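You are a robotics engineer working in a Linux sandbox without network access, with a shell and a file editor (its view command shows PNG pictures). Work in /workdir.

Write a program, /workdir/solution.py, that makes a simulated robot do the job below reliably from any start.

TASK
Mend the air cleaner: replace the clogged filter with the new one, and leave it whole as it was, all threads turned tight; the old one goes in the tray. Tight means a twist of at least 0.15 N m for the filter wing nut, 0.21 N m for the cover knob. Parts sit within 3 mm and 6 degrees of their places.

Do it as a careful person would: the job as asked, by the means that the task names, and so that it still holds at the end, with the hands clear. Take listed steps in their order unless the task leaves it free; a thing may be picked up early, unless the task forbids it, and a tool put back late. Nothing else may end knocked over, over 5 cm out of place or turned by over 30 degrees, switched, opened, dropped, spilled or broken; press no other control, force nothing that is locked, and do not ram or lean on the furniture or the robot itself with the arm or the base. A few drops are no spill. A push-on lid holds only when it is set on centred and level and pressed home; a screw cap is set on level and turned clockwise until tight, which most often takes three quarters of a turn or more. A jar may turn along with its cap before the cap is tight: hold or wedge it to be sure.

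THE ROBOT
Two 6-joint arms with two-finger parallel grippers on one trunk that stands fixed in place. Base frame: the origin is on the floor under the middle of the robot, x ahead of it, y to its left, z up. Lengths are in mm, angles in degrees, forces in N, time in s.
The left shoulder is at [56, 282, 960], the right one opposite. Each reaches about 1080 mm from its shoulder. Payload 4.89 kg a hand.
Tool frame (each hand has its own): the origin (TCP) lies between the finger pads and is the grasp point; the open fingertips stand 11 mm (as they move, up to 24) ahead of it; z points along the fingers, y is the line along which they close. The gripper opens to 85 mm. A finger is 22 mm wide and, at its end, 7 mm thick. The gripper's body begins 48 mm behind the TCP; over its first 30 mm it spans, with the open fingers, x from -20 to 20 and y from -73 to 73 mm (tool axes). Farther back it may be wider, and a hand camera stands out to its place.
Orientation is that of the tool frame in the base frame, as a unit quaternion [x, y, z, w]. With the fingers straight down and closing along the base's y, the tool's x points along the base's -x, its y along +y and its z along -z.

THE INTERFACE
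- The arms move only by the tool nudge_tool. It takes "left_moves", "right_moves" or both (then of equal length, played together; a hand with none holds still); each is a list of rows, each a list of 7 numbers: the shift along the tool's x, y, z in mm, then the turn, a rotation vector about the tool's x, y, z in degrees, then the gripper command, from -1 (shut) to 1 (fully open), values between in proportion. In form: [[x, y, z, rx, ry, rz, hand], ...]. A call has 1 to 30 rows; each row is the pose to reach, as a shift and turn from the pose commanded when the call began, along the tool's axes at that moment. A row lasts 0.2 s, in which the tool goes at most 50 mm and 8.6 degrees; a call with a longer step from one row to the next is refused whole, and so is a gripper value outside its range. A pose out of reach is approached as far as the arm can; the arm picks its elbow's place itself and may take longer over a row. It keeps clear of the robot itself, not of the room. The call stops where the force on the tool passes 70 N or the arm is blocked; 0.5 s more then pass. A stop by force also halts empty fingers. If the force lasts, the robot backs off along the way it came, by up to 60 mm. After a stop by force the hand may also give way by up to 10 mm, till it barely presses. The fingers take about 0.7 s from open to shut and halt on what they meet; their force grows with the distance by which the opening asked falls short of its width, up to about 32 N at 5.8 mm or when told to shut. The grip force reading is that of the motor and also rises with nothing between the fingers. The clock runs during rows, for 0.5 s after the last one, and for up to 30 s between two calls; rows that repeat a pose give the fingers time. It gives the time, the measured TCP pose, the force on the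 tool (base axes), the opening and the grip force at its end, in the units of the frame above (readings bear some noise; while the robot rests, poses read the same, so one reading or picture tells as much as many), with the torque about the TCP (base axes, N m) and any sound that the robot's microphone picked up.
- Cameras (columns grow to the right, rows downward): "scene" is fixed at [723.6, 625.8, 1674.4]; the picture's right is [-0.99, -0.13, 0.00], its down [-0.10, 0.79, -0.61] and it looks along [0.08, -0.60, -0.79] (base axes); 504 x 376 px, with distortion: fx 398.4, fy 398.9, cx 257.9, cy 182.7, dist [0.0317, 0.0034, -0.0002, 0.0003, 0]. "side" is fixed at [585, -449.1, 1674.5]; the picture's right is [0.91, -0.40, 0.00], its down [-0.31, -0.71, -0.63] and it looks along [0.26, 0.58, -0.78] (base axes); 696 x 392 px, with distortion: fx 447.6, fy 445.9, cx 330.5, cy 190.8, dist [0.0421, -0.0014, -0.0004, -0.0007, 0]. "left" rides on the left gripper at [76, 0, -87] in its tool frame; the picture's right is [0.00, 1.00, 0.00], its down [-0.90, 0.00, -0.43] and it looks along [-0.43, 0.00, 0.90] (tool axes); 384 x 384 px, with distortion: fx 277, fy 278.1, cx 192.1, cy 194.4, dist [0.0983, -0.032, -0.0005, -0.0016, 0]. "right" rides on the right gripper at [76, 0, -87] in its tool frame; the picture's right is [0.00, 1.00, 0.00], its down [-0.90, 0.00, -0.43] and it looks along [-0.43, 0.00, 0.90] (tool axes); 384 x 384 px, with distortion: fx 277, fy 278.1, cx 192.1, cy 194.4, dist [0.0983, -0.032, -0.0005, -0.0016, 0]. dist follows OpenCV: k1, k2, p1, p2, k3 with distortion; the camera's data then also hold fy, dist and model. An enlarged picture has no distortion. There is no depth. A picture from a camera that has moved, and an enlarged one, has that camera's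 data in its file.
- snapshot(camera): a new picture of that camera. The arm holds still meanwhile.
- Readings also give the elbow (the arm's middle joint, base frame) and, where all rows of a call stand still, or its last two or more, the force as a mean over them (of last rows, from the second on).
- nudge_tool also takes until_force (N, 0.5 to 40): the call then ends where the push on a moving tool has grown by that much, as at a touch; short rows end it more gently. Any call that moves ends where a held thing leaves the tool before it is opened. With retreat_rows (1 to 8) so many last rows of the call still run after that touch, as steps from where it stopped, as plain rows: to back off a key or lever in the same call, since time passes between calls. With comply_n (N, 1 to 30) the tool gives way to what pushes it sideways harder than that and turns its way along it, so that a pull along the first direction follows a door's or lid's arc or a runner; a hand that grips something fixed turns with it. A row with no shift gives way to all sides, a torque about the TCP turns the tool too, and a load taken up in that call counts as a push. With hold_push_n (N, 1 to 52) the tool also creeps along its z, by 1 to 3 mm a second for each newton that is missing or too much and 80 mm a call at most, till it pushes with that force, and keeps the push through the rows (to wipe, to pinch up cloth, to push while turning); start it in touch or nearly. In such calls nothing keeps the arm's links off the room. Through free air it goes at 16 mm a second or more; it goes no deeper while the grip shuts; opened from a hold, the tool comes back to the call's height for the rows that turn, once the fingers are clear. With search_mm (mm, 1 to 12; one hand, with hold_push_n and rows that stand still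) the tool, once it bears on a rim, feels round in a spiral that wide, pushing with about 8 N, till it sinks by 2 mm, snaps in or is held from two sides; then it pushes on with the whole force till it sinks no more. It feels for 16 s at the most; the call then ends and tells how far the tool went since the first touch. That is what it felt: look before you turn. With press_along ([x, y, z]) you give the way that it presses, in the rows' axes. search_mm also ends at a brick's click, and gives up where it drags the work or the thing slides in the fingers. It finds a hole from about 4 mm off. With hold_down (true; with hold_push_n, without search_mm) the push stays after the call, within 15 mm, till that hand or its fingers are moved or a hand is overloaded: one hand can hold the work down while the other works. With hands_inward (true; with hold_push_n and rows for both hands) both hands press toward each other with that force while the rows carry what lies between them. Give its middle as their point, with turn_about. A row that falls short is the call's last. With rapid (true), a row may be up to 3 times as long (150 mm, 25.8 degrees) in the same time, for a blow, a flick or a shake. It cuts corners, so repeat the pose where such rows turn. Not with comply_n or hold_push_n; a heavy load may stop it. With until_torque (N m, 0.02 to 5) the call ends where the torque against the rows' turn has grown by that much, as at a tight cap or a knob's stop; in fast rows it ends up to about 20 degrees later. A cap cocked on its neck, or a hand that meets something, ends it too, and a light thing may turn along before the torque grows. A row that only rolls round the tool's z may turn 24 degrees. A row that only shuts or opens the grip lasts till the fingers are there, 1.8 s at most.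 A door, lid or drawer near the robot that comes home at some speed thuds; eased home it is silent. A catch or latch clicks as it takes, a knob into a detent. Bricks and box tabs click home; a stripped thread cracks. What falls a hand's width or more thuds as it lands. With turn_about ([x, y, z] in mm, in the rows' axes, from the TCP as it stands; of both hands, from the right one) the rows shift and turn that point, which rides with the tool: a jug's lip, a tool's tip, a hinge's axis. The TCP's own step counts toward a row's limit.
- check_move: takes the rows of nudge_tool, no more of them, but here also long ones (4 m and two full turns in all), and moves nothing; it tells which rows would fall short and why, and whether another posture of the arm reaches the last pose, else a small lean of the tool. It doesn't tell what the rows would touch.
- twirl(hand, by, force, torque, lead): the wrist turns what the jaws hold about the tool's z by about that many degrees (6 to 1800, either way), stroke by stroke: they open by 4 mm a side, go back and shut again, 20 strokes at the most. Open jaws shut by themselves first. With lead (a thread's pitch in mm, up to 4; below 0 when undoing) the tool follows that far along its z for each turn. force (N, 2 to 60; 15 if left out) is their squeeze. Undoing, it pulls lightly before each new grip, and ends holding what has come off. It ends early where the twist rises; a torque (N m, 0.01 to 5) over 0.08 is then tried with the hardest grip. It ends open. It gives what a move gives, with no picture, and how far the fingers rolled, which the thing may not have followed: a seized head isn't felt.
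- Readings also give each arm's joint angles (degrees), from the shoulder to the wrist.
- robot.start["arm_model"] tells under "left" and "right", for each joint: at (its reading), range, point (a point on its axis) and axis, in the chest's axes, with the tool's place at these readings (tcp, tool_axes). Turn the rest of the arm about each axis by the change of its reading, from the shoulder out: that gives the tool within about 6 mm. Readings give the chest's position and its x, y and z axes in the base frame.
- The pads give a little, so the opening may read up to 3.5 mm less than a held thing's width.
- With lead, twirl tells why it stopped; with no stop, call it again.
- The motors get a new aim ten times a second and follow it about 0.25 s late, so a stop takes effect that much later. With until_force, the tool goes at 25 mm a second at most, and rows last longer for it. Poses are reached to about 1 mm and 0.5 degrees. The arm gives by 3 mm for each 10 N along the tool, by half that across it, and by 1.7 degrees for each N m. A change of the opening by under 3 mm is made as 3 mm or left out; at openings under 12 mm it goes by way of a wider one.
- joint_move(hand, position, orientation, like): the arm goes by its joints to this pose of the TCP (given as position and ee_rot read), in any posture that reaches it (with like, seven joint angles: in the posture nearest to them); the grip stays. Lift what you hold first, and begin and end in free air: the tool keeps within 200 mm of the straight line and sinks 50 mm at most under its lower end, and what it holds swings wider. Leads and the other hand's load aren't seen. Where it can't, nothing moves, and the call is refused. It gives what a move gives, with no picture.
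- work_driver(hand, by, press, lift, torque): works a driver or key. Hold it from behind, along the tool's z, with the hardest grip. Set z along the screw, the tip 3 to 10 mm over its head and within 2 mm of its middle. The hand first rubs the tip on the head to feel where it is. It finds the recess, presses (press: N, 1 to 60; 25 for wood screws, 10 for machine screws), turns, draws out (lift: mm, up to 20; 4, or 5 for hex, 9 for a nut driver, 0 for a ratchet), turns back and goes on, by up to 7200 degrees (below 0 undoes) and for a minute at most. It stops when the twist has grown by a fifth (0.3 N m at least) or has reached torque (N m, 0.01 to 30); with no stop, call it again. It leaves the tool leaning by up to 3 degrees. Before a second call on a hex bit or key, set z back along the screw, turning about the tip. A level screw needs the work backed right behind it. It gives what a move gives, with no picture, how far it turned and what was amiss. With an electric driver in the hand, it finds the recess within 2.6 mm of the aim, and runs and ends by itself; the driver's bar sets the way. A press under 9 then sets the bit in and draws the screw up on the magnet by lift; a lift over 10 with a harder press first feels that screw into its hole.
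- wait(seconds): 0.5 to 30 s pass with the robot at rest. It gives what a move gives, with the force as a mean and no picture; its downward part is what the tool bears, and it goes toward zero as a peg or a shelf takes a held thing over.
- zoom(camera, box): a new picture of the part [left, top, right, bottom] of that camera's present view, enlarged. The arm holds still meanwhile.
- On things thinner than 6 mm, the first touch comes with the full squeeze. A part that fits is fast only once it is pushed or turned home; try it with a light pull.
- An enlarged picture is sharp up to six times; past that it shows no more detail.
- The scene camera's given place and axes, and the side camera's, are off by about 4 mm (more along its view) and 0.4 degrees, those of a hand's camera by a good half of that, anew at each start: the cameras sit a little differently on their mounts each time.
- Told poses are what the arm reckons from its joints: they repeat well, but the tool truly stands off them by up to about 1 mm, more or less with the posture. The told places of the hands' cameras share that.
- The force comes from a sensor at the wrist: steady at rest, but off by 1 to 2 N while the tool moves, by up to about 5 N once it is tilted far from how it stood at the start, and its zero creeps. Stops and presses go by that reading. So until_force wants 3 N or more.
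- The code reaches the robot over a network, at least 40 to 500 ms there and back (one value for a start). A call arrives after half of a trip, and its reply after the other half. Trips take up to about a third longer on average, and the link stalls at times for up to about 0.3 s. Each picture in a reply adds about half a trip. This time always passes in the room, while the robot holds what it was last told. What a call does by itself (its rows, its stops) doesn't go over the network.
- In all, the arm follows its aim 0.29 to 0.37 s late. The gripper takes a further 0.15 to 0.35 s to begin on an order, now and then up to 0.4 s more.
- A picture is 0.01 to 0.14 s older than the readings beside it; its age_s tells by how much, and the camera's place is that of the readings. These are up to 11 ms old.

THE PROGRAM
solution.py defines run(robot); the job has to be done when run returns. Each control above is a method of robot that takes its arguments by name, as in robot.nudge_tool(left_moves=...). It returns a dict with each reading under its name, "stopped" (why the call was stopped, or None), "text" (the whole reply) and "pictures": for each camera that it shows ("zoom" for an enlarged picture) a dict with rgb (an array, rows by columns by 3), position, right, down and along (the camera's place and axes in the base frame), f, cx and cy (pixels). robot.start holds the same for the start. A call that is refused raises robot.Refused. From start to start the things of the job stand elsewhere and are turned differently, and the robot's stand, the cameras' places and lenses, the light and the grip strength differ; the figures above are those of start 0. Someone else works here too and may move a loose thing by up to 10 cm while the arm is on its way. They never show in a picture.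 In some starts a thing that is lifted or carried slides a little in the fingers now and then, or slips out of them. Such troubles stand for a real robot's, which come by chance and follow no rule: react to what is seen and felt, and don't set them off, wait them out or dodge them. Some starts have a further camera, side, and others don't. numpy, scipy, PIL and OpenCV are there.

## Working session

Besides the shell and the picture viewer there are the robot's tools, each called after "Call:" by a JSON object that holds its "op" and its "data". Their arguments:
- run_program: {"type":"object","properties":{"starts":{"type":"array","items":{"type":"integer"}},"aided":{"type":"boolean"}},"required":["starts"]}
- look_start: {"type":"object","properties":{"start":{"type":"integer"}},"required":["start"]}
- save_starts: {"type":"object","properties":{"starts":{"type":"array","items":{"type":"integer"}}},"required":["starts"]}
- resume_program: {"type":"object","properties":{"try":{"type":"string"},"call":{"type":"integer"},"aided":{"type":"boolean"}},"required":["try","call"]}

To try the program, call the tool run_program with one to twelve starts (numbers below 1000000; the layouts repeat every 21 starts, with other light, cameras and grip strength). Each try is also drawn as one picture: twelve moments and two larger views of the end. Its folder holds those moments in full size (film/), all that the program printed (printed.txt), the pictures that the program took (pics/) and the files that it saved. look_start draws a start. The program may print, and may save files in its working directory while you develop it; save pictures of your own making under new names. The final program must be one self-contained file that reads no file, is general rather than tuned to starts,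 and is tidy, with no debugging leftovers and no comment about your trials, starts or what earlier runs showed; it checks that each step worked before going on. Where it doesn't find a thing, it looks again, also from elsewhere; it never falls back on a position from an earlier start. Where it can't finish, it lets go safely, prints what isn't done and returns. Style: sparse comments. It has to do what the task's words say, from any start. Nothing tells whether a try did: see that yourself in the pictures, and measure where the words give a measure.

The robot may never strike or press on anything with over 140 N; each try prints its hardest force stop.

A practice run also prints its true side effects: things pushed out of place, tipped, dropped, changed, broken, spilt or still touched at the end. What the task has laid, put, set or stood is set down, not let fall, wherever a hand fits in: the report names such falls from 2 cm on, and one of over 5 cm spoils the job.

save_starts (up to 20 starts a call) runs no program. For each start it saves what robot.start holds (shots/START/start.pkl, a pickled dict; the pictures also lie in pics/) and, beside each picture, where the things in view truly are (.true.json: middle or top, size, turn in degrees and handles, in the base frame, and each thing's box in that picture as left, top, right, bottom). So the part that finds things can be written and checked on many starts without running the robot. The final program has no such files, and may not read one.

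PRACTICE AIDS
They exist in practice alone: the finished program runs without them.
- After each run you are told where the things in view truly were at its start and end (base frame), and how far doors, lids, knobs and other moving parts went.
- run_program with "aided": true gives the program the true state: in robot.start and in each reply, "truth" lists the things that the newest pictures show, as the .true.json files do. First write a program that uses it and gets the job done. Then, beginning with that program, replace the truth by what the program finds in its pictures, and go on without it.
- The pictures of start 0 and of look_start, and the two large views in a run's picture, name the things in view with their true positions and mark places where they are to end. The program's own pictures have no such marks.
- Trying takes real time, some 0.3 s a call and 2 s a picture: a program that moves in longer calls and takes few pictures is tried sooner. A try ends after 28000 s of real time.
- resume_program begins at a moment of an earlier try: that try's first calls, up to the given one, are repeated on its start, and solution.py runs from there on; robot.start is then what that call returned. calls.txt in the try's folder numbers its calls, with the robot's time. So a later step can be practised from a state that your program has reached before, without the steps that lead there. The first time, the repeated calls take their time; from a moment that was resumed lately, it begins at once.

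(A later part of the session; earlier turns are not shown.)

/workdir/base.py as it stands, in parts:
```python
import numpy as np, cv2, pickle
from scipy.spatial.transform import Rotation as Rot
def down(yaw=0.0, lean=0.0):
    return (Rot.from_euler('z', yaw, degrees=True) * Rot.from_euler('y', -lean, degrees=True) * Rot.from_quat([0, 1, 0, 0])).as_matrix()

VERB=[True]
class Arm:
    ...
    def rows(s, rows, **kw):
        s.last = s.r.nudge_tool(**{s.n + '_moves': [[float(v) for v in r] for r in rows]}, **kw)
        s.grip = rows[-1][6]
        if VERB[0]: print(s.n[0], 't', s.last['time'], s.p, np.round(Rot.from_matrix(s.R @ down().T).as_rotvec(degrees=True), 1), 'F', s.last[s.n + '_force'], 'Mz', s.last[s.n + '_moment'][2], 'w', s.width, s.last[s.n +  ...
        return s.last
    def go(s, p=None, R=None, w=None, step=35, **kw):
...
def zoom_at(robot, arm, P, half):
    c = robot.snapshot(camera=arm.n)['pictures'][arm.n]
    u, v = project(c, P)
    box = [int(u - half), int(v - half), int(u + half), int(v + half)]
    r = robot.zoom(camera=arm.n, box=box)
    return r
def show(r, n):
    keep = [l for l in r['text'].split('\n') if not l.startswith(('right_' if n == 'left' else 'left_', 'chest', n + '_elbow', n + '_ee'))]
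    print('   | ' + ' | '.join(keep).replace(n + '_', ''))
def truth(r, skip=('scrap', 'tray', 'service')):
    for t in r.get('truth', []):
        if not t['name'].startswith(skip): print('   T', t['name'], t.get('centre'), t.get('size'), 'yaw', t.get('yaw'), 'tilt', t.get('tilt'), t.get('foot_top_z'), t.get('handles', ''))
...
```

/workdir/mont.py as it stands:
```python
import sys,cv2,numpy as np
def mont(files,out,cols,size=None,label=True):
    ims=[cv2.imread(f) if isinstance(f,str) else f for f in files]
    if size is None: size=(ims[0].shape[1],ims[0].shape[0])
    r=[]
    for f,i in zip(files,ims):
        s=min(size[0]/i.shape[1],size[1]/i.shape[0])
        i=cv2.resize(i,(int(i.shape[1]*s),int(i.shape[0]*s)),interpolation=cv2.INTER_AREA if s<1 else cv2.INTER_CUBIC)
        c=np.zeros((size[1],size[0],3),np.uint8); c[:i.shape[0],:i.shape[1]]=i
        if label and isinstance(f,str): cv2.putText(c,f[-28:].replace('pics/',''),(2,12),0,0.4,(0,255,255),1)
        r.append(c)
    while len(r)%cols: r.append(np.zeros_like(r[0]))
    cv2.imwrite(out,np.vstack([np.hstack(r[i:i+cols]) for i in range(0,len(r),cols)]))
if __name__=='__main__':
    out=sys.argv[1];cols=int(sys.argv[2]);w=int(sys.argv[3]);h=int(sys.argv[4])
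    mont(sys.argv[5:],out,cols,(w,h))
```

Call:
{"op": "resume_program", "data": {"try": "runs/007_start0", "call": 151, "aided": true}}

```text
start 0: the program ran to its end; ended at 575 s after 43 calls; force stops 0; side effects: air filter is still touched; picture: runs/008_start0/film.png
truly, at the start (base frame, mm): new filter middle [664.0, 53.0, 765.0], turned -56.0 degrees; air cleaner cover middle [820.0, 150.0, 893.0], turned -90.0 degrees; cover knob middle [820.0, 150.0, 943.0], turned -90.0 degrees; scrap pan top [799.0, -69.0, 744.0], turned 74.0 degrees
truly, at the end (base frame, mm): new filter middle [820.0, 150.0, 883.0], turned -56.0 degrees; air cleaner cover middle [720.0, 399.0, 781.0], turned -90.0 degrees; filter wing nut middle [720.0, 219.0, 749.0], turned 165.0 degrees; cover knob middle [721.0, 300.0, 749.0], turned -76.0 degrees; clogged filter middle [799.0, -70.0, 769.0], turned -90.0 degrees; scrap pan top [799.0, -69.0, 744.0], turned 74.0 degrees; tray middle [799.0, -69.0, 752.0], turned 74.0 degrees; service leaflet middle [1209.0, 150.0, 1013.0], turned -90.0 degrees
.0] [38.0, 17.0, 19.0] yaw 165.0 tilt 0 [740.0, 759.0] 
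   T cover knob [721.0, 300.0, 749.0] [32.0, 32.0, 18.0] yaw -76.0 tilt 0 [740.0, 758.0] 
   T clogged filter [820.0, 150.0, 883.0] [48.0, 48.0, 50.0] yaw -90.0 tilt 0 [858.0, 908.0] 
l t 518.4 [ 820.4  150.7 1019.5] [-0.1 -0.2  0.1] F [-0.7, -0.7, -1.3] Mz 0.0 w 47.2 31.2 
l t 539.6 [799.9 -69.4 796.6] [-0.2  0.2  0.1] F [-0.1, -0.1, 0.7] Mz 0.02 w 47.2 31.5 stopped in row 1 (left hand): the force on the tool changed by as much
   T new filter [664.0, 53.0, 765.0] [48.0, 48.0, 50.0] yaw -56.0 tilt 0 [740.0, 790.0] 
   T air cleaner cover [720.0, 399.0, 781.0] [58.0, 58.0, 82.0] yaw -90.0 tilt 0 [740.0, 822.0] 
   T filter wing nut [720.0, 219.0, 749.0] [38.0, 17.0, 19.0] yaw 165.0 tilt 0 [740.0, 759.0] 
   T cover knob [721.0, 300.0, 749.0] [32.0, 32.0, 18.0] yaw -76.0 tilt 0 [740.0, 758.0] 
   T clogged filter [799.0, -70.0, 769.0] [48.0, 48.0, 50.0] yaw -90.0 tilt 0 [744.0, 794.0] 
l t 559.4 [664.2  52.9 792.4] [-0.2  0.3  0.1] F [-0.5, -0.2, -0.6] Mz 0.02 w 47.2 31.7 
l t 562.0 [ 663.    52.7 1023.9] [-0.2  0.3  0.1] F [-1.1, 0.3, -1.7] Mz 0.0 w 47.2 31.5 
   T new filter [663.0, 52.0, 997.0] [48.0, 48.0, 50.0] yaw -56.0 tilt 0 [972.0, 1022.0] 
   T air cleaner cover [720.0, 399.0, 781.0] [58.0, 58.0, 82.0] yaw -90.0 tilt 0 [740.0, 822.0] 
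   T filter wing nut [720.0, 219.0, 749.0] [38.0, 17.0, 19.0] yaw 165.0 tilt 0 [740.0, 759.0] 
   T cover knob [721.0, 300.0, 749.0] [32.0, 32.0, 18.0] yaw -76.0 tilt 0 [740.0, 758.0] 
   T clogged filter [799.0, -70.0, 769.0] [48.0, 48.0, 50.0] yaw -90.0 tilt 0 [744.0, 794.0] 
l t 565.6 [ 820.6  149.6 1026.8] [-0.2  0.2  0.1] F [-0.8, -0.1, -0.3] Mz 0.01 w 47.2 32.0 
l t 567.0 [ 820.1  149.7 1005.1] [-0.2  0.2  0.1] F [-0.5, -0.1, -0.8] Mz 0.01 w 47.2 31.5 
l t 568.3 [ 820.2  149.9 1004.6] [-0.2  0.3  0.1] F [-0.2, -0.2, -0.9] Mz 0.01 w 47.2 31.5 
l t 573.6 [820.1 150.4 910.3] [-0.1  0.2  0.1] F [-0.4, -0.4, -0.2] Mz 0.01 w 47.2 31.5 stopped in row 3 (left hand): the force on the tool changed by as much
   T new filter [820.0, 150.0, 883.0] [48.0, 48.0, 50.0] yaw -56.0 tilt 0 [858.0, 908.0] 
   T air cleaner cover [720.0, 399.0, 781.0] [58.0, 58.0, 82.0] yaw -90.0 tilt 0 [740.0, 822.0] 
   T filter wing nut [720.0, 219.0, 749.0] [38.0, 17.0, 19.0] yaw 165.0 tilt 0 [740.0, 759.0] 
   T cover knob [721.0, 300.0, 749.0] [32.0, 32.0, 18.0] yaw -76.0 tilt 0 [740.0, 758.0] 
   T clogged filter [799.0, -70.0, 769.0] [48.0, 48.0, 50.0] yaw -90.0 tilt 0 [744.0, 794.0]
```

```bash
cd /workdir; R=$(ls -d runs/* | tail -1); grep -v "   T" $R/printed.txt | cut -c1-130 ; python3 mont.py v/a.png 5 384 384 $(ls $R/pics/*zoom.png | tail -5); tail -1 $R/calls.txt
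```

```text
l t 493.7 [820.  150.1 989.6] [ 0.1 -0.1 90. ] F [-0.5, -0.3, -0.6] Mz 0.0 w 16.4 31.7 
l t 502.1 [719.5 219.8 764.6] [-0.1 -0.2  0.1] F [-1.3, -0.2, 0.4] Mz 0.01 w 16.4 31.6 stopped in row 1 (left hand): the force on 
l t 518.4 [ 820.4  150.7 1019.5] [-0.1 -0.2  0.1] F [-0.7, -0.7, -1.3] Mz 0.0 w 47.2 31.2 
l t 539.6 [799.9 -69.4 796.6] [-0.2  0.2  0.1] F [-0.1, -0.1, 0.7] Mz 0.02 w 47.2 31.5 stopped in row 1 (left hand): the force on 
l t 559.4 [664.2  52.9 792.4] [-0.2  0.3  0.1] F [-0.5, -0.2, -0.6] Mz 0.02 w 47.2 31.7 
l t 562.0 [ 663.    52.7 1023.9] [-0.2  0.3  0.1] F [-1.1, 0.3, -1.7] Mz 0.0 w 47.2 31.5 
l t 565.6 [ 820.6  149.6 1026.8] [-0.2  0.2  0.1] F [-0.8, -0.1, -0.3] Mz 0.01 w 47.2 32.0 
l t 567.0 [ 820.1  149.7 1005.1] [-0.2  0.2  0.1] F [-0.5, -0.1, -0.8] Mz 0.01 w 47.2 31.5 
l t 568.3 [ 820.2  149.9 1004.6] [-0.2  0.3  0.1] F [-0.2, -0.2, -0.9] Mz 0.01 w 47.2 31.5 
l t 573.6 [820.1 150.4 910.3] [-0.1  0.2  0.1] F [-0.4, -0.4, -0.2] Mz 0.01 w 47.2 31.5 stopped in row 3 (left hand): the force on
194 574.8 s zoom
```

View /workdir/v/a.png

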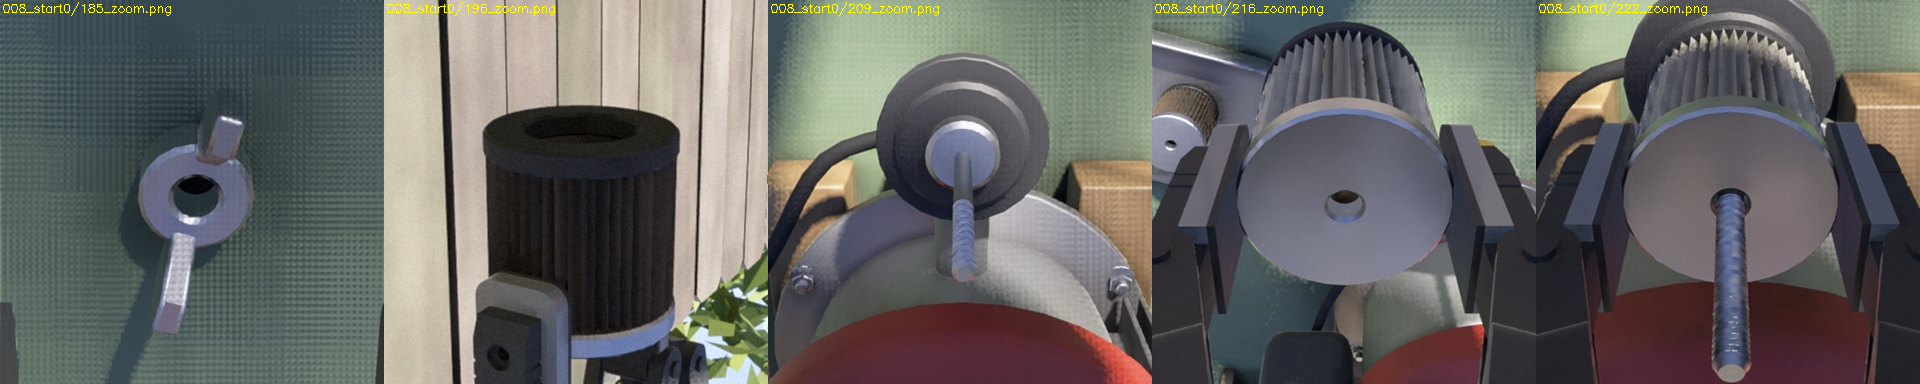

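```bash
cd /workdir && cat base.py > solution.py; cat >> solution.py <<'E'
def run(robot):
    L = Arm(robot, 'left'); L.grip = -1
    VERB[0]=False
    L.go(w=65); L.go([820,150,1000]); L.go([720,219.5,1000], down(-15), w=40); L.go([720,219.5,790]); L.go([720,219.5,766]); L.go(w=0)
    L.go([720,219.5,990]); L.go([820,150,990], down(0))
    truth(zoom_at(robot, L, L.p-[0,0,20], 55), skip=('scrap','tray','service','new','air','cover','clog'))
    for off in ([1,0],[0,-1.6],[-2.3,0],[0,3]):
        L.go([820+off[0],150+off[1],980]); VERB[0]=True; L.go([820+off[0],150+off[1],979]); 
        L.go(L.p-[0,0,20], until_force=5, step=2); VERB[0]=False
        truth(robot.snapshot(camera='left'), skip=('scrap','tray','service','new','air','cover','clog'))
        L.go(L.p*[1,1,0]+[0,0,980])
    L.go([820,150,982], down(90)); VERB[0]=True; L.go([820,150,979]); L.go([820,150,930], until_force=5)
    o = 48/42.5-1
    for k in range(20):
        if k: VERB[0]=False; L.rows([[0,0,0,0,0,0,-1]]); VERB[0]=True
        r = L.rows([[0,0,.5*i/12,0,0,15*i,-1] for i in range(1,13)], until_torque=0.1)
        if r['stopped']: break
        VERB[0]=False
        L.rows([[0,0,0,0,0,0,o]]+[[0,0,0,0,0,-22.5*i,o] for i in range(1,9)])
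    print(r['stopped'])
    truth(zoom_at(robot, L, [820,150,915], 60), skip=('scrap','tray','service','new','air','cover','clog'))
    for k in range(8):
        L.rows([[0,0,0,0,0,2,-1]]+[[0,0,0,0,0,2,-1]])
        if abs(L.last['left_moment'][2]) > 0.25: break
    truth(zoom_at(robot, L, [820,150,915], 60), skip=('scrap','tray','service','new','air','cover','clog'))
E
```

```text
(no output)
```

Call:
{"op": "resume_program", "data": {"try": "runs/008_start0", "call": 194, "aided": true}}

```text
start 0: the program ran to its end; ended at 759 s after 82 calls; force stops 0; side effects: air wing nut is still touched; picture: runs/009_start0/film.png
truly, at the start (base frame, mm): new filter middle [664.0, 53.0, 765.0], turned -56.0 degrees; air cleaner cover middle [820.0, 150.0, 893.0], turned -90.0 degrees; cover knob middle [820.0, 150.0, 943.0], turned -90.0 degrees; scrap pan top [799.0, -69.0, 744.0], turned 74.0 degrees
truly, at the end (base frame, mm): new filter middle [820.0, 149.0, 883.0], turned -56.0 degrees; air cleaner cover middle [720.0, 399.0, 781.0], turned -90.0 degrees; filter wing nut middle [820.0, 150.0, 917.0], turned -101.0 degrees; cover knob middle [721.0, 300.0, 749.0], turned -76.0 degrees; clogged filter middle [799.0, -70.0, 769.0], turned -90.0 degrees; scrap pan top [799.0, -69.0, 744.0], turned 74.0 degrees; tray middle [799.0, -69.0, 752.0], turned 74.0 degrees; service leaflet middle [1209.0, 150.0, 1013.0], turned -90.0 degrees
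20.2 149.2 979. ] [-0.1  0.1 90. ] F [-0.5, -0.5, -0.9] Mz 0.02 w 16.8 31.7 
l t 629.1 [819.9 150.2 940.4] [-0.1  0.1 90. ] F [-0.9, -0.4, 0.1] Mz 0.03 w 16.8 31.9 stopped in row 2 (left hand): the force on the tool changed by as much
l t 632.7 [819.8 150.5 939.9] [ -0.1  -0.4 -89.6] F [1.0, -0.7, -1.3] Mz 0.04 w 16.8 31.8 
l t 641.5 [820.  150.3 939.2] [ -0.3  -0.4 -89.6] F [0.7, -0.6, -0.3] Mz 0.03 w 16.8 31.5 
l t 651.4 [820.  150.4 938.8] [ -0.3  -0.3 -89.6] F [0.3, -0.8, -0.7] Mz 0.02 w 16.8 32.4 
l t 661.5 [820.  150.3 938.2] [ -0.4  -0.3 -89.5] F [-0.5, -0.6, -0.2] Mz 0.04 w 16.8 31.6 
l t 671.1 [820.  150.4 937.7] [ -0.1  -0.1 -89.8] F [-0.3, -0.3, -0.6] Mz 0.03 w 16.8 31.7 
l t 680.0 [819.9 150.4 937.1] [ -0.3  -0.4 -89.6] F [-0.1, 0.2, -1.3] Mz 0.04 w 16.8 31.5 
l t 689.3 [819.9 150.3 937.4] [ -0.1  -0.4 -89.7] F [0.0, -0.9, -0.7] Mz 0.0 w 16.8 32.2 
l t 698.9 [819.9 150.4 936.3] [ -0.3  -0.3 -89.7] F [-0.1, -0.4, -0.6] Mz 0.04 w 16.8 32.0 
l t 708.0 [820.  150.2 935.9] [ -0.1  -0.4 -89.8] F [-1.5, -0.4, -0.7] Mz 0.06 w 16.8 31.6 
l t 716.8 [819.8 150.6 934.9] [ -0.4  -0.3 -89.7] F [-0.2, -0.1, -0.8] Mz 0.04 w 16.8 31.3 
l t 726.5 [819.9 150.  934.5] [ -0.3  -0.1 -89.7] F [-0.5, -0.8, -1.1] Mz 0.04 w 16.8 31.8 
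l t 736.1 [819.9 150.6 934.5] [ -0.1  -0.3 -89.7] F [0.3, -0.4, -0.2] Mz 0.09 w 16.8 32.0 
l t 743.7 [819.9 150.3 934.5] [-0.1  0.  80.2] F [-1.3, -0.9, -0.8] Mz 0.0 w 16.8 31.5 stopped in row 3 (left hand): the torque grew by the amount asked; the
stopped in row 3 (left hand): the torque grew by the amount asked; the commanded pose is now the measured one
   T filter wing nut [820.0, 150.0, 917.0] [38.0, 17.0, 19.0] yaw -90.0 tilt 0 [908.0, 927.0] 
l t 746.5 [819.9 150.3 934.5] [ 0.  -0.1 80.8] F [0.5, -0.4, -0.8] Mz 0.09 w 16.8 31.9 
l t 748.0 [819.9 150.3 934.5] [ 0.   0.  78.8] F [-0.4, -0.1, -0.5] Mz 0.07 w 16.8 31.6 
l t 749.6 [819.9 150.3 934.5] [-0.1 -0.1 76.9] F [0.4, -1.0, -0.8] Mz 0.08 w 16.8 32.4 
l t 751.2 [819.9 150.3 934.5] [ 0.   0.  74.9] F [-1.6, -0.4, -0.9] Mz 0.08 w 16.8 32.3 
l t 752.7 [819.9 150.3 934.5] [ 0.   0.  72.9] F [-0.8, -0.6, -0.7] Mz 0.08 w 16.8 31.9 
l t 754.3 [819.9 150.4 934.5] [-0.1  0.  70.8] F [-1.0, 0.0, -0.1] Mz 0.08 w 16.4 31.6 
l t 755.9 [819.9 150.4 934.5] [-0.1 -0.1 68.9] F [-0.5, -0.3, -0.3] Mz 0.09 w 16.4 31.5 
l t 757.5 [819.9 150.4 934.5] [-0.1  0.  66.9] F [-0.6, -0.5, -0.4] Mz 0.08 w 16.4 31.6 
   T filter wing nut [820.0, 150.0, 917.0] [38.0, 17.0, 19.0] yaw -101.0 tilt 0 [908.0, 927.0]
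```

```bash
cd /workdir; R=$(ls -d runs/* | tail -1); cat $R/printed.txt | cut -c1-130 | head -24; python3 mont.py v/a.png 3 384 384 $(ls $R/pics/*zoom.png | tail -3); tail -1 $R/calls.txt
```

```text
   T filter wing nut [820.0, 149.0, 974.0] [38.0, 17.0, 19.0] yaw 177.0 tilt 0 [964.0, 983.0] 
l t 594.1 [821.1 150.6 978.9] [ 0.   0.2 -0.2] F [-1.0, -0.2, -0.3] Mz 0.02 w 16.8 31.3 
l t 597.5 [820.8 150.  958.7] [ 0.   0.2 -0.2] F [-1.0, -0.5, -1.2] Mz 0.05 w 16.8 31.6 
   T filter wing nut [821.0, 149.0, 942.0] [38.0, 17.0, 19.0] yaw 177.0 tilt 0 [932.0, 951.0] 
l t 602.3 [820.4 148.7 979.1] [ 0.   0.2 -0.2] F [-1.0, -0.3, -0.7] Mz 0.02 w 16.8 32.1 
l t 604.8 [819.7 148.2 972.5] [ 0.   0.2 -0.2] F [-0.7, -0.8, -0.5] Mz 0.02 w 16.8 31.8 stopped in row 8 (left hand): the force on
   T filter wing nut [820.0, 148.0, 956.0] [38.0, 17.0, 19.0] yaw 177.0 tilt 0 [946.0, 965.0] 
l t 609.5 [817.7 149.7 978.8] [ 0.   0.2 -0.2] F [-1.0, -0.9, -1.0] Mz 0.0 w 16.8 31.9 
l t 611.9 [817.8 149.7 972.3] [ 0.   0.2 -0.2] F [-1.0, -0.6, 0.5] Mz 0.01 w 16.8 32.3 stopped in row 7 (left hand): the force on 
   T filter wing nut [818.0, 149.0, 956.0] [38.0, 17.0, 19.0] yaw 177.0 tilt 0 [946.0, 965.0] 
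l t 616.8 [820.1 152.4 978.5] [ 0.   0.2 -0.2] F [-0.1, -0.6, -1.7] Mz 0.01 w 16.8 31.7 
l t 619.1 [819.8 152.7 972.4] [-0.1  0.2 -0.2] F [0.8, 0.1, 0.8] Mz 0.02 w 16.8 31.8 stopped in row 7 (left hand): the force on th
   T filter wing nut [820.0, 152.0, 955.0] [38.0, 17.0, 19.0] yaw 177.0 tilt 0 [946.0, 965.0] 
l t 626.2 [820.2 149.2 979. ] [-0.1  0.1 90. ] F [-0.5, -0.5, -0.9] Mz 0.02 w 16.8 31.7 
l t 629.1 [819.9 150.2 940.4] [-0.1  0.1 90. ] F [-0.9, -0.4, 0.1] Mz 0.03 w 16.8 31.9 stopped in row 2 (left hand): the force on 
l t 632.7 [819.8 150.5 939.9] [ -0.1  -0.4 -89.6] F [1.0, -0.7, -1.3] Mz 0.04 w 16.8 31.8 
l t 641.5 [820.  150.3 939.2] [ -0.3  -0.4 -89.6] F [0.7, -0.6, -0.3] Mz 0.03 w 16.8 31.5 
l t 651.4 [820.  150.4 938.8] [ -0.3  -0.3 -89.6] F [0.3, -0.8, -0.7] Mz 0.02 w 16.8 32.4 
l t 661.5 [820.  150.3 938.2] [ -0.4  -0.3 -89.5] F [-0.5, -0.6, -0.2] Mz 0.04 w 16.8 31.6 
l t 671.1 [820.  150.4 937.7] [ -0.1  -0.1 -89.8] F [-0.3, -0.3, -0.6] Mz 0.03 w 16.8 31.7 
l t 680.0 [819.9 150.4 937.1] [ -0.3  -0.4 -89.6] F [-0.1, 0.2, -1.3] Mz 0.04 w 16.8 31.5 
l t 689.3 [819.9 150.3 937.4] [ -0.1  -0.4 -89.7] F [0.0, -0.9, -0.7] Mz 0.0 w 16.8 32.2 
l t 698.9 [819.9 150.4 936.3] [ -0.3  -0.3 -89.7] F [-0.1, -0.4, -0.6] Mz 0.04 w 16.8 32.0 
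l t 708.0 [820.  150.2 935.9] [ -0.1  -0.4 -89.8] F [-1.5, -0.4, -0.7] Mz 0.06 w 16.8 31.6 
276 758.8 s zoom
```

View /workdir/v/a.png

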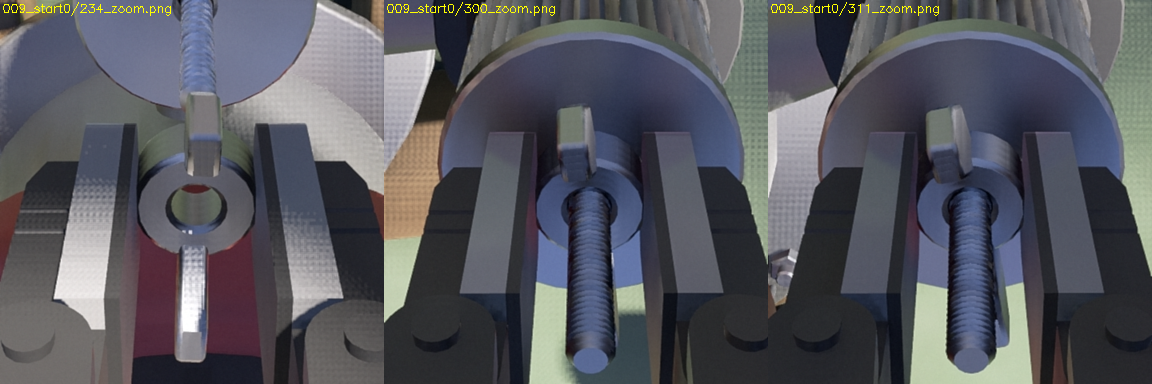

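```bash
cd /workdir && cat base.py > solution.py; cat >> solution.py <<'E'
def run(robot):
    L = Arm(robot, 'left'); L.grip = -1
    VERB[0]=False
    for k in range(22):
        r = L.rows([[0,0,0,0,0,8,-1]]*2)
        y = Rot.from_matrix(L.R @ down().T).as_rotvec(degrees=True)[2]
        t = ''
        if k % 4 == 3: t = [t['yaw'] for t in robot.snapshot(camera='left')['truth'] if 'wing' in t['name']]
        print(round(y,1), r['left_moment'][2], r['left_force'][2], L.width, t, [l for l in r['text'].split('\n') if 'sound' in l or 'hear' in l or 'crack' in l])
E
```

```text
(no output)
```

Call:
{"op": "resume_program", "data": {"try": "runs/009_start0", "call": 276, "aided": true}}

```text
start 0: the program ran to its end; ended at 797 s after 27 calls; force stops 0; side effects: air wing nut is still touched; picture: runs/010_start0/film.png
truly, at the start (base frame, mm): new filter middle [664.0, 53.0, 765.0], turned -56.0 degrees; air cleaner cover middle [820.0, 150.0, 893.0], turned -90.0 degrees; cover knob middle [820.0, 150.0, 943.0], turned -90.0 degrees; scrap pan top [799.0, -69.0, 744.0], turned 74.0 degrees
truly, at the end (base frame, mm): new filter middle [820.0, 149.0, 883.0], turned -56.0 degrees; air cleaner cover middle [720.0, 399.0, 781.0], turned -90.0 degrees; filter wing nut middle [820.0, 150.0, 917.0], turned 123.0 degrees; cover knob middle [721.0, 300.0, 749.0], turned -76.0 degrees; clogged filter middle [799.0, -70.0, 769.0], turned -90.0 degrees; scrap pan top [799.0, -69.0, 744.0], turned 74.0 degrees; tray middle [799.0, -69.0, 752.0], turned 74.0 degrees; service leaflet middle [1209.0, 150.0, 1013.0], turned -90.0 degrees
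59.0 0.14 -0.6 16.4  []
50.8 0.19 -0.2 16.4  []
43.0 0.24 0.1 16.8  []
34.9 0.23 -0.9 16.8 [-117.0] []
27.3 0.35 -0.6 16.8  []
19.6 0.43 0.1 16.8  []
11.6 0.56 0.1 17.2  []
3.7 0.61 0.5 17.2 [-146.0] []
-3.8 0.79 0.4 17.6  []
-11.7 0.94 0.3 18.0  []
-19.6 1.12 -0.8 18.0  []
-27.0 1.25 -0.7 18.4 [-174.0] []
-34.9 1.3 -0.5 19.2  []
-43.0 1.47 0.2 20.4  []
-50.7 1.52 0.8 22.4  []
-58.6 1.49 -1.2 23.2 [162.0] []
-66.3 1.69 -0.3 24.0  []
-73.9 1.87 -1.0 25.2  []
-81.8 2.03 -0.8 26.0  []
-89.8 2.05 -0.9 26.8 [136.0] []
-97.2 2.24 -1.6 28.0  []
-105.1 2.39 -0.7 28.8  []
```

```bash
cd /workdir && cat base.py > solution.py; cat >> solution.py <<'E'
def only(r, key): truth({'truth':[t for t in r['truth'] if key in t['name']]})
def run(robot):
    L = Arm(robot, 'left'); L.grip = -1
    VERB[0]=False
    r = L.rows([[0,0,0,0,0,3*i,-1] for i in range(1,30)], until_torque=0.35); show(r,'left')
    L.go(w=48); L.go([820,150,1000]); L.go([720,399,1000], down(), w=80); L.go([720,399,818]); L.go(w=0); L.go([720,399,1035]); L.go([820,150,1035])
    only(zoom_at(robot, L, L.p-[0,0,5], 120), 'air')
    for off in ([1,0],[0,-1.6],[-2.3,0],[0,3],[0,0]):
        L.go([820+off[0],150+off[1],965]); L.go([820+off[0],150+off[1],958]);  VERB[0]=True
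        L.go(L.p-[0,0,35], until_force=5, step=2); VERB[0]=False
        only(robot.snapshot(camera='left'), 'air')
        if off != [0,0]: L.go(L.p*[1,1,0]+[0,0,965])
    L.go(w=80); L.go([820,150,1000]); L.go([721,300,1000], w=50); L.go([721,300,768]); L.go(w=0); L.go([721,300,990]); L.go([820,150,990], down(120))
    only(zoom_at(robot, L, L.p-[0,0,15], 70), 'knob')
    for off in ([1,0],[0,-1.6],[-2.3,0],[0,3],[0,0]):
        L.go([820+off[0],150+off[1],982]); L.go([820+off[0],150+off[1],980]);  VERB[0]=True
        L.go(L.p-[0,0,20], until_force=5, step=2); VERB[0]=False
        if off != [0,0]: L.go(L.p*[1,1,0]+[0,0,982])
    only(robot.snapshot(camera='left'), 'knob')
    o = 42/42.5-1
    for k in range(14):
        if k: VERB[0]=False; L.rows([[0,0,0,0,0,0,-1]])
        VERB[0]=True
        r = L.rows([[0,0,.667*i/12,0,0,20*i,-1] for i in range(1,13)], until_torque=0.3)
        if r['stopped']: break
        VERB[0]=False
        L.rows([[0,0,0,0,0,0,o]]+[[0,0,0,0,0,-24*i,o] for i in range(1,11)])
    only(robot.snapshot(camera='left'), 'knob')
    for k in range(8):
        L.rows([[0,0,0,0,0,5,-1]]*2)
E
```

```text
(no output)
```

Call:
{"op": "resume_program", "data": {"try": "runs/009_start0", "call": 276, "aided": true}}

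```text
start 0: the program crashed; ended at 783 s after 10 calls; force stops 0; side effects: air cover is still touched; picture: runs/011_start0/film.png
truly, at the start (base frame, mm): new filter middle [664.0, 53.0, 765.0], turned -56.0 degrees; air cleaner cover middle [820.0, 150.0, 893.0], turned -90.0 degrees; cover knob middle [820.0, 150.0, 943.0], turned -90.0 degrees; scrap pan top [799.0, -69.0, 744.0], turned 74.0 degrees
truly, at the end (base frame, mm): new filter middle [820.0, 149.0, 883.0], turned -56.0 degrees; air cleaner cover middle [819.0, 149.0, 997.0], turned -90.0 degrees; filter wing nut middle [820.0, 150.0, 917.0], turned -123.0 degrees; cover knob middle [721.0, 300.0, 749.0], turned -76.0 degrees; clogged filter middle [799.0, -70.0, 769.0], turned -90.0 degrees; scrap pan top [799.0, -69.0, 744.0], turned 74.0 degrees; tray middle [799.0, -69.0, 752.0], turned 74.0 degrees; service leaflet middle [1209.0, 150.0, 1013.0], turned -90.0 degrees
   | time: 764.8 | position: [820.1, 150.3, 934.4] | force: [-0.3, -0.4, -0.8] | moment: [0.06, -0.07, -0.15] | gripper_width: 16.8 | grasp_force: 31.8 | joint angles: [9.9, 46.8, 0.0, 54.1, 101.0, 89.9, 38.5] | left joints allow a turn about the tool's z of: [210.0, -130.0] | stopped in row 14 (left hand): the torque grew by the amount asked; the commanded pose is now the measured one
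Traceback (most recent call last):
  File "solution.py", line 71, in run
    only(zoom_at(robot, L, L.p-[0,0,5], 120), 'air')
         ~~~~~~~^^^^^^^^^^^^^^^^^^^^^^^^^^^^
  File "solution.py", line 49, in zoom_at
    r = robot.zoom(camera=arm.n, box=box)
Refused: 386 is not a number from 0 to 384
```

```bash
cd /workdir; R=$(ls -d runs/* | tail -1); cat $R/printed.txt | cut -c1-420 | head -1;  cat $R/printed.txt | cut -c1-110 | sed -n 2,22p; python3 mont.py v/a.png 3 384 384 $(ls $R/pics/*zoom.png | tail -2); tail -1 $R/calls.txt
```

```text
   | time: 764.8 | position: [820.1, 150.3, 934.4] | force: [-0.3, -0.4, -0.8] | moment: [0.06, -0.07, -0.15] | gripper_width: 16.8 | grasp_force: 31.8 | joint angles: [9.9, 46.8, 0.0, 54.1, 101.0, 89.9, 38.5] | left joints allow a turn about the tool's z of: [210.0, -130.0] | stopped in row 14 (left hand): the torque grew by the amount asked; the commanded pose is now the measured one
Traceback (most recent call last):
  File "solution.py", line 71, in run
    only(zoom_at(robot, L, L.p-[0,0,5], 120), 'air')
         ~~~~~~~^^^^^^^^^^^^^^^^^^^^^^^^^^^^
  File "solution.py", line 49, in zoom_at
    r = robot.zoom(camera=arm.n, box=box)
Refused: 386 is not a number from 0 to 384
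285 782.0 s snapshot
```

View /workdir/v/a.png

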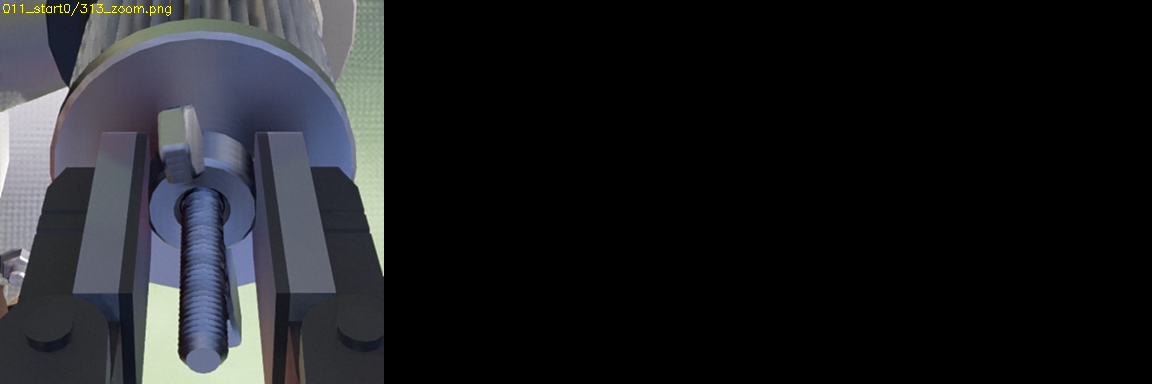

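```bash
cd /workdir && python3 - <<'E'
s=open('solution.py').read()
a=s.index("    r = L.rows([[0,0,0,0,0,3*i"); b=s.index("    only(zoom_at(robot, L, L.p-[0,0,5], 120)")
s=s[:a]+s[b:]
fix=lambda s:s.replace("    box = [int(u - half)","    u, v = np.clip([u, v], half, 384 - half)\n    box = [int(u - half)")
open('solution.py','w').write(fix(s))
b=fix(open('base.py').read()); open('base.py','w').write(b)
E
```

```text
(no output)
```

Call:
{"op": "resume_program", "data": {"try": "runs/011_start0", "call": 285, "aided": true}}

```text
start 0: the program ran to its end; ended at 920 s after 74 calls; force stops 0; side effects: none; picture: runs/012_start0/film.png
truly, at the start (base frame, mm): new filter middle [664.0, 53.0, 765.0], turned -56.0 degrees; air cleaner cover middle [820.0, 150.0, 893.0], turned -90.0 degrees; cover knob middle [820.0, 150.0, 943.0], turned -90.0 degrees; scrap pan top [799.0, -69.0, 744.0], turned 74.0 degrees
truly, at the end (base frame, mm): new filter middle [820.0, 149.0, 883.0], turned -56.0 degrees; air cleaner cover middle [820.0, 149.0, 893.0], turned -90.0 degrees; filter wing nut middle [820.0, 150.0, 917.0], turned -123.0 degrees; cover knob middle [731.0, 266.0, 749.0], turned 13.0 degrees; clogged filter middle [799.0, -70.0, 769.0], turned -90.0 degrees; scrap pan top [799.0, -69.0, 744.0], turned 74.0 degrees; tray middle [799.0, -69.0, 752.0], turned 74.0 degrees; service leaflet middle [1209.0, 150.0, 1013.0], turned -90.0 degrees
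0.8, 0.3] Mz 0.03 w 58.0 31.5 stopped in row 17 (left hand): the force on the tool changed by as muc
   T air cleaner cover [820.0, 149.0, 893.0] [58.0, 58.0, 82.0] yaw -90.0 tilt 0 [852.0, 934.0] 
   T cover knob [731.0, 266.0, 749.0] [32.0, 32.0, 18.0] yaw 13.0 tilt 0 [740.0, 758.0] 
l t 846.2 [821.2 150.  969.8] [-1.000e-01 -3.000e-01  1.199e+02] F [-0.7, 0.4, 0.1] Mz 0.04 w 0.0 25.9 stopped in row 8 (left hand): the force on the tool changed by as much
l t 852.8 [819.8 148.3 970.2] [-1.000e-01 -3.000e-01  1.199e+02] F [-0.5, -0.1, 0.3] Mz 0.03 w 0.0 25.8 stopped in row 8 (left hand): the force on the tool changed by as much
l t 859.6 [817.9 149.7 970.1] [-1.000e-01 -3.000e-01  1.199e+02] F [-0.8, -0.5, -0.1] Mz 0.03 w 0.0 25.6 stopped in row 8 (left hand): the force on the tool changed by as much
l t 866.4 [820.6 153.7 970.1] [-1.000e-01 -3.000e-01  1.199e+02] F [-0.4, 0.1, 0.4] Mz 0.04 w 0.0 26.0 stopped in row 8 (left hand): the force on the tool changed by as much
l t 872.9 [819.8 149.5 969.9] [-1.000e-01 -3.000e-01  1.199e+02] F [-1.1, -0.3, 0.4] Mz 0.02 w 0.0 25.4 stopped in row 8 (left hand): the force on the tool changed by as much
   T cover knob [731.0, 266.0, 749.0] [32.0, 32.0, 18.0] yaw 13.0 tilt 0 [740.0, 758.0] 
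l t 877.1 [819.2 150.  970. ] [  -0.3    0.3 -120.3] F [-0.6, 0.6, 2.6] Mz 0.04 w 0.0 25.6 
l t 887.6 [819.4 149.7 970.1] [-1.000e-01  3.000e-01 -1.201e+02] F [-2.7, -0.3, 3.8] Mz 0.05 w 0.0 25.1 
l t 898.0 [819.6 150.4 970.1] [-1.000e-01  1.000e-01 -1.202e+02] F [-1.4, 0.6, 5.6] Mz 0.03 w 0.0 25.5 
l t 906.8 [819.1 149.9 970.1] [ 0.1  0.2 76.8] F [-0.4, -0.2, -1.2] Mz 0.06 w 0.0 23.1 stopped in row 3 (left hand): the held thing left the tool; the comman
   T cover knob [731.0, 266.0, 749.0] [32.0, 32.0, 18.0] yaw 13.0 tilt 0 [740.0, 758.0] 
l t 909.0 [819.2 150.2 970.2] [ 0.   0.1 72.5] F [-0.3, -0.9, -1.0] Mz 0.03 w 0.0 22.6 
l t 910.5 [819.2 150.1 970.2] [ 0.   0.1 67.8] F [0.0, -0.2, -1.0] Mz 0.01 w 0.0 22.5 
l t 912.0 [819.2 150.2 970.2] [ 0.   0.1 62.7] F [-0.6, -0.8, -0.7] Mz 0.02 w 0.0 23.3 
l t 913.5 [819.2 150.1 970.2] [ 0.   0.1 57.5] F [-0.7, 0.1, -1.5] Mz 0.04 w 0.0 22.5 
l t 915.0 [819.2 150.1 970.2] [ 0.   0.1 52.7] F [-0.4, -0.3, -1.2] Mz 0.02 w 0.0 23.3 
l t 916.6 [819.2 150.1 970.2] [ 0.   0.1 47.8] F [-1.1, -0.1, -1.4] Mz 0.02 w 0.0 23.0 
l t 918.1 [819.2 150.1 970.2] [ 0.   0.1 42.7] F [-0.7, -0.5, -1.2] Mz 0.03 w 0.0 23.0 
l t 919.7 [819.2 150.1 970.3] [ 0.1  0.1 37.4] F [-1.1, -0.2, -0.4] Mz 0.01 w 0.0 23.2
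```

```bash
cd /workdir; R=$(ls -d runs/* | tail -1);  cat $R/printed.txt | cut -c1-110 | sed -n 1,26p; python3 mont.py v/a.png 2 384 384 $(ls $R/pics/*zoom.png | tail -2); tail -1 $R/calls.txt
```

```text
   T air cleaner cover [819.0, 149.0, 997.0] [58.0, 58.0, 82.0] yaw -90.0 tilt 0 [956.0, 1038.0] 
l t 790.8 [821.  150.1 930.2] [0.  0.1 0.2] F [-0.2, -0.5, 0.1] Mz 0.02 w 58.0 31.6 stopped in row 18 (left ha
   T air cleaner cover [820.0, 149.0, 893.0] [58.0, 58.0, 82.0] yaw -90.0 tilt 0 [852.0, 934.0] 
l t 798.4 [819.8 148.  946.3] [0.  0.1 0.2] F [-0.6, 0.5, 0.0] Mz 0.05 w 58.0 31.6 stopped in row 10 (left han
   T air cleaner cover [819.0, 147.0, 909.0] [58.0, 58.0, 82.0] yaw -90.0 tilt 0 [868.0, 950.0] 
l t 806.0 [818.1 149.9 946.3] [0.  0.1 0.2] F [-0.5, -0.1, -0.2] Mz 0.04 w 58.0 31.4 stopped in row 10 (left h
   T air cleaner cover [817.0, 149.0, 909.0] [58.0, 58.0, 82.0] yaw -90.0 tilt 0 [868.0, 950.0] 
l t 813.5 [819.8 152.5 946.3] [-0.5  0.   0.2] F [0.1, -3.2, -0.1] Mz 0.04 w 58.0 32.1 stopped in row 10 (left
   T air cleaner cover [819.0, 152.0, 909.0] [58.0, 58.0, 82.0] yaw -90.0 tilt 1 [868.0, 950.0] 
l t 822.7 [820.3 149.5 930.3] [0.  0.1 0.2] F [-0.3, -0.8, 0.3] Mz 0.03 w 58.0 31.5 stopped in row 17 (left ha
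   T air cleaner cover [820.0, 149.0, 893.0] [58.0, 58.0, 82.0] yaw -90.0 tilt 0 [852.0, 934.0] 
   T cover knob [731.0, 266.0, 749.0] [32.0, 32.0, 18.0] yaw 13.0 tilt 0 [740.0, 758.0] 
l t 846.2 [821.2 150.  969.8] [-1.000e-01 -3.000e-01  1.199e+02] F [-0.7, 0.4, 0.1] Mz 0.04 w 0.0 25.9 stopped
l t 852.8 [819.8 148.3 970.2] [-1.000e-01 -3.000e-01  1.199e+02] F [-0.5, -0.1, 0.3] Mz 0.03 w 0.0 25.8 stoppe
l t 859.6 [817.9 149.7 970.1] [-1.000e-01 -3.000e-01  1.199e+02] F [-0.8, -0.5, -0.1] Mz 0.03 w 0.0 25.6 stopp
l t 866.4 [820.6 153.7 970.1] [-1.000e-01 -3.000e-01  1.199e+02] F [-0.4, 0.1, 0.4] Mz 0.04 w 0.0 26.0 stopped
l t 872.9 [819.8 149.5 969.9] [-1.000e-01 -3.000e-01  1.199e+02] F [-1.1, -0.3, 0.4] Mz 0.02 w 0.0 25.4 stoppe
   T cover knob [731.0, 266.0, 749.0] [32.0, 32.0, 18.0] yaw 13.0 tilt 0 [740.0, 758.0] 
l t 877.1 [819.2 150.  970. ] [  -0.3    0.3 -120.3] F [-0.6, 0.6, 2.6] Mz 0.04 w 0.0 25.6 
l t 887.6 [819.4 149.7 970.1] [-1.000e-01  3.000e-01 -1.201e+02] F [-2.7, -0.3, 3.8] Mz 0.05 w 0.0 25.1 
l t 898.0 [819.6 150.4 970.1] [-1.000e-01  1.000e-01 -1.202e+02] F [-1.4, 0.6, 5.6] Mz 0.03 w 0.0 25.5 
l t 906.8 [819.1 149.9 970.1] [ 0.1  0.2 76.8] F [-0.4, -0.2, -1.2] Mz 0.06 w 0.0 23.1 stopped in row 3 (left 
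   T cover knob [731.0, 266.0, 749.0] [32.0, 32.0, 18.0] yaw 13.0 tilt 0 [740.0, 758.0] 
l t 909.0 [819.2 150.2 970.2] [ 0.   0.1 72.5] F [-0.3, -0.9, -1.0] Mz 0.03 w 0.0 22.6 
l t 910.5 [819.2 150.1 970.2] [ 0.   0.1 67.8] F [0.0, -0.2, -1.0] Mz 0.01 w 0.0 22.5 
l t 912.0 [819.2 150.2 970.2] [ 0.   0.1 62.7] F [-0.6, -0.8, -0.7] Mz 0.02 w 0.0 23.3 
359 919.7 s nudge_tool
```

View /workdir/v/a.png

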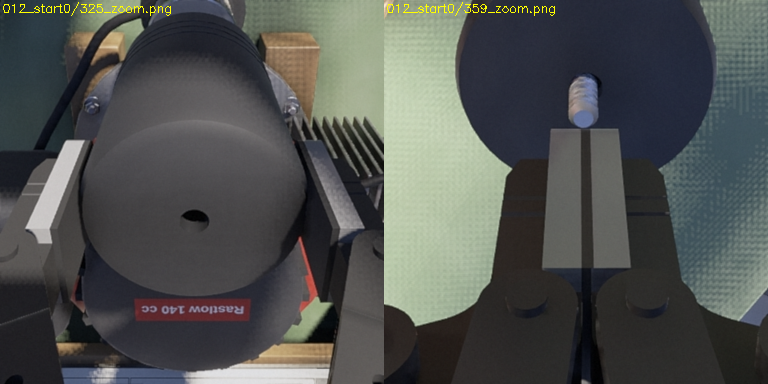

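```bash
cd /workdir && cat base.py > solution.py; cat >> solution.py <<'E'
def only(r, key): truth({'truth':[t for t in r['truth'] if key in t['name']]})
def run(robot):
    L = Arm(robot, 'left'); L.grip = -1
    VERB[0]=False
    L.go([820,150,1000]); L.go([731,266,1000], down(), w=50); L.go([731,266,800]); L.go([731,266,768]); L.go(w=0); L.go([721,300,990]); L.go([820,150,990], down(120))
    only(zoom_at(robot, L, L.p-[0,0,15], 70), 'knob')
    for off in ([1,0],[0,-1.6],[-2.3,0],[0,0]):
        L.go([820+off[0],150+off[1],982]); L.go([820+off[0],150+off[1],980]);  VERB[0]=True
        L.go(L.p-[0,0,20], until_force=5, step=2); VERB[0]=False
        if off != [0,0]: L.go(L.p*[1,1,0]+[0,0,982])
    only(robot.snapshot(camera='left'), 'knob')
    o = 42/42.5-1
    for k in range(14):
        if k: VERB[0]=False; L.rows([[0,0,0,0,0,0,-1]])
        VERB[0]=True
        r = L.rows([[0,0,.667*i/12,0,0,20*i,-1] for i in range(1,13)], until_torque=0.3)
        if r['stopped']: break
        VERB[0]=False
        L.rows([[0,0,0,0,0,0,o]]+[[0,0,0,0,0,-24*i,o] for i in range(1,11)])
    only(robot.snapshot(camera='left'), 'knob')
    for k in range(10):
        L.rows([[0,0,0,0,0,5,-1]]*2)
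    only(robot.snapshot(camera='left'), 'knob')
E
sed -i 's/^import numpy as np, cv2, pickle/import numpy as np, cv2, pickle; np.set_printoptions(suppress=True)/' base.py solution.py
```

```text
(no output)
```

Call:
{"op": "resume_program", "data": {"try": "runs/012_start0", "call": 359, "aided": true}}

```text
start 0: the program ran to its end; ended at 1008 s after 47 calls; force stops 1, the hardest at 70 N; side effects: none; picture: runs/013_start0/film.png
truly, at the start (base frame, mm): new filter middle [664.0, 53.0, 765.0], turned -56.0 degrees; air cleaner cover middle [820.0, 150.0, 893.0], turned -90.0 degrees; cover knob middle [820.0, 150.0, 943.0], turned -90.0 degrees; scrap pan top [799.0, -69.0, 744.0], turned 74.0 degrees
truly, at the end (base frame, mm): new filter middle [820.0, 149.0, 883.0], turned -56.0 degrees; air cleaner cover middle [821.0, 150.0, 893.0], turned -8.0 degrees; filter wing nut middle [820.0, 150.0, 917.0], turned -123.0 degrees; cover knob middle [813.0, 215.0, 749.0], turned 16.0 degrees; clogged filter middle [799.0, -70.0, 769.0], turned -90.0 degrees; scrap pan top [799.0, -69.0, 744.0], turned 74.0 degrees; tray middle [799.0, -69.0, 752.0], turned 74.0 degrees; service leaflet middle [1209.0, 150.0, 1013.0], turned -90.0 degrees
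   T cover knob [813.0, 215.0, 749.0] [32.0, 32.0, 18.0] yaw 16.0 tilt 0 [740.0, 758.0] 
l t 940.2 [821.9 150.8 970.2] [ -4.4   2.1 177.3] F [-0.5, 0.3, -0.3] Mz 0.03 w 0.0 0.1 stopped in row 8 (left hand): the force on the tool changed by as much
l t 946.9 [819.9 148.4 970.3] [ -4.4   2.1 177.3] F [-0.8, -0.4, 0.1] Mz 0.06 w 0.0 0.1 stopped in row 8 (left hand): the force on the tool changed by as much
l t 953.4 [817.7 149.4 970. ] [ -4.4   2.1 177.3] F [-0.2, -0.5, 0.8] Mz 0.05 w 0.0 0.0 stopped in row 8 (left hand): the force on the tool changed by as much
l t 960.2 [820.7 150.  970.3] [ -4.4   2.1 177.3] F [-0.6, -1.0, -0.1] Mz 0.04 w 0.0 0.1 stopped in row 8 (left hand): the force on the tool changed by as much
   T cover knob [813.0, 215.0, 749.0] [32.0, 32.0, 18.0] yaw 16.0 tilt 0 [740.0, 758.0] 
l t 962.1 [819.7 147.9 970.3] [ -5.1   1.4 174.5] F [-1.0, 0.5, -1.5] Mz 0.01 w 0.0 0.0 
l t 972.5 [820.1 147.8 970.3] [ -4.9   1.2 174.3] F [-0.8, -0.9, 1.3] Mz 0.01 w 0.0 24.4 
l t 982.1 [819.5 147.3 970.2] [ -4.9   1.2 174.5] F [-1.2, -0.6, 4.3] Mz 0.03 w 0.0 26.2 
l t 991.2 [819.6 147.1 970.3] [ -0.7  -3.1 -11.4] F [-0.8, 0.1, -0.4] Mz 0.03 w 0.0 24.3 stopped in row 4 (left hand): the held thing left the tool; the comman
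   T cover knob [813.0, 215.0, 749.0] [32.0, 32.0, 18.0] yaw 16.0 tilt 0 [740.0, 758.0] 
l t 993.3 [819.6 147.2 970.3] [ -0.9  -3.1 -16.3] F [-0.3, 0.1, -0.7] Mz 0.02 w 0.0 24.8 
l t 994.9 [819.7 147.2 970.4] [ -0.5  -3.  -21.4] F [-1.2, -0.7, -0.8] Mz 0.03 w 0.0 24.6 
l t 996.4 [819.6 147.3 970.3] [ -0.5  -3.5 -26.1] F [-1.5, -0.6, -0.7] Mz 0.03 w 0.0 24.6 
l t 998.0 [819.8 147.3 970.5] [  0.   -3.2 -31.2] F [-0.7, 0.1, -1.2] Mz 0.03 w 0.0 24.9 
l t 999.5 [819.8 147.4 970.5] [ -0.2  -3.3 -36.1] F [-0.5, -0.5, -0.8] Mz 0.04 w 0.0 25.0 
l t 1001.0 [819.8 147.3 970.5] [  0.1  -3.  -41.3] F [-1.1, 0.0, -1.2] Mz 0.0 w 0.0 24.7 
l t 1002.6 [819.9 147.3 970.4] [  0.1  -3.4 -46.3] F [-1.5, -0.3, -1.8] Mz 0.04 w 0.0 25.0 
l t 1004.1 [819.9 147.4 970.5] [  0.2  -3.2 -51.5] F [-1.0, 0.4, -0.7] Mz 0.02 w 0.0 24.6 
l t 1005.6 [819.9 147.4 970.6] [  0.5  -3.  -56.2] F [-1.4, -0.4, -1.6] Mz 0.04 w 0.0 24.2 
l t 1007.1 [820.1 147.4 970.6] [  0.7  -3.4 -61.3] F [-0.8, 0.0, -1.9] Mz 0.04 w 0.0 24.6 
   T cover knob [813.0, 215.0, 749.0] [32.0, 32.0, 18.0] yaw 16.0 tilt 0 [740.0, 758.0]
```

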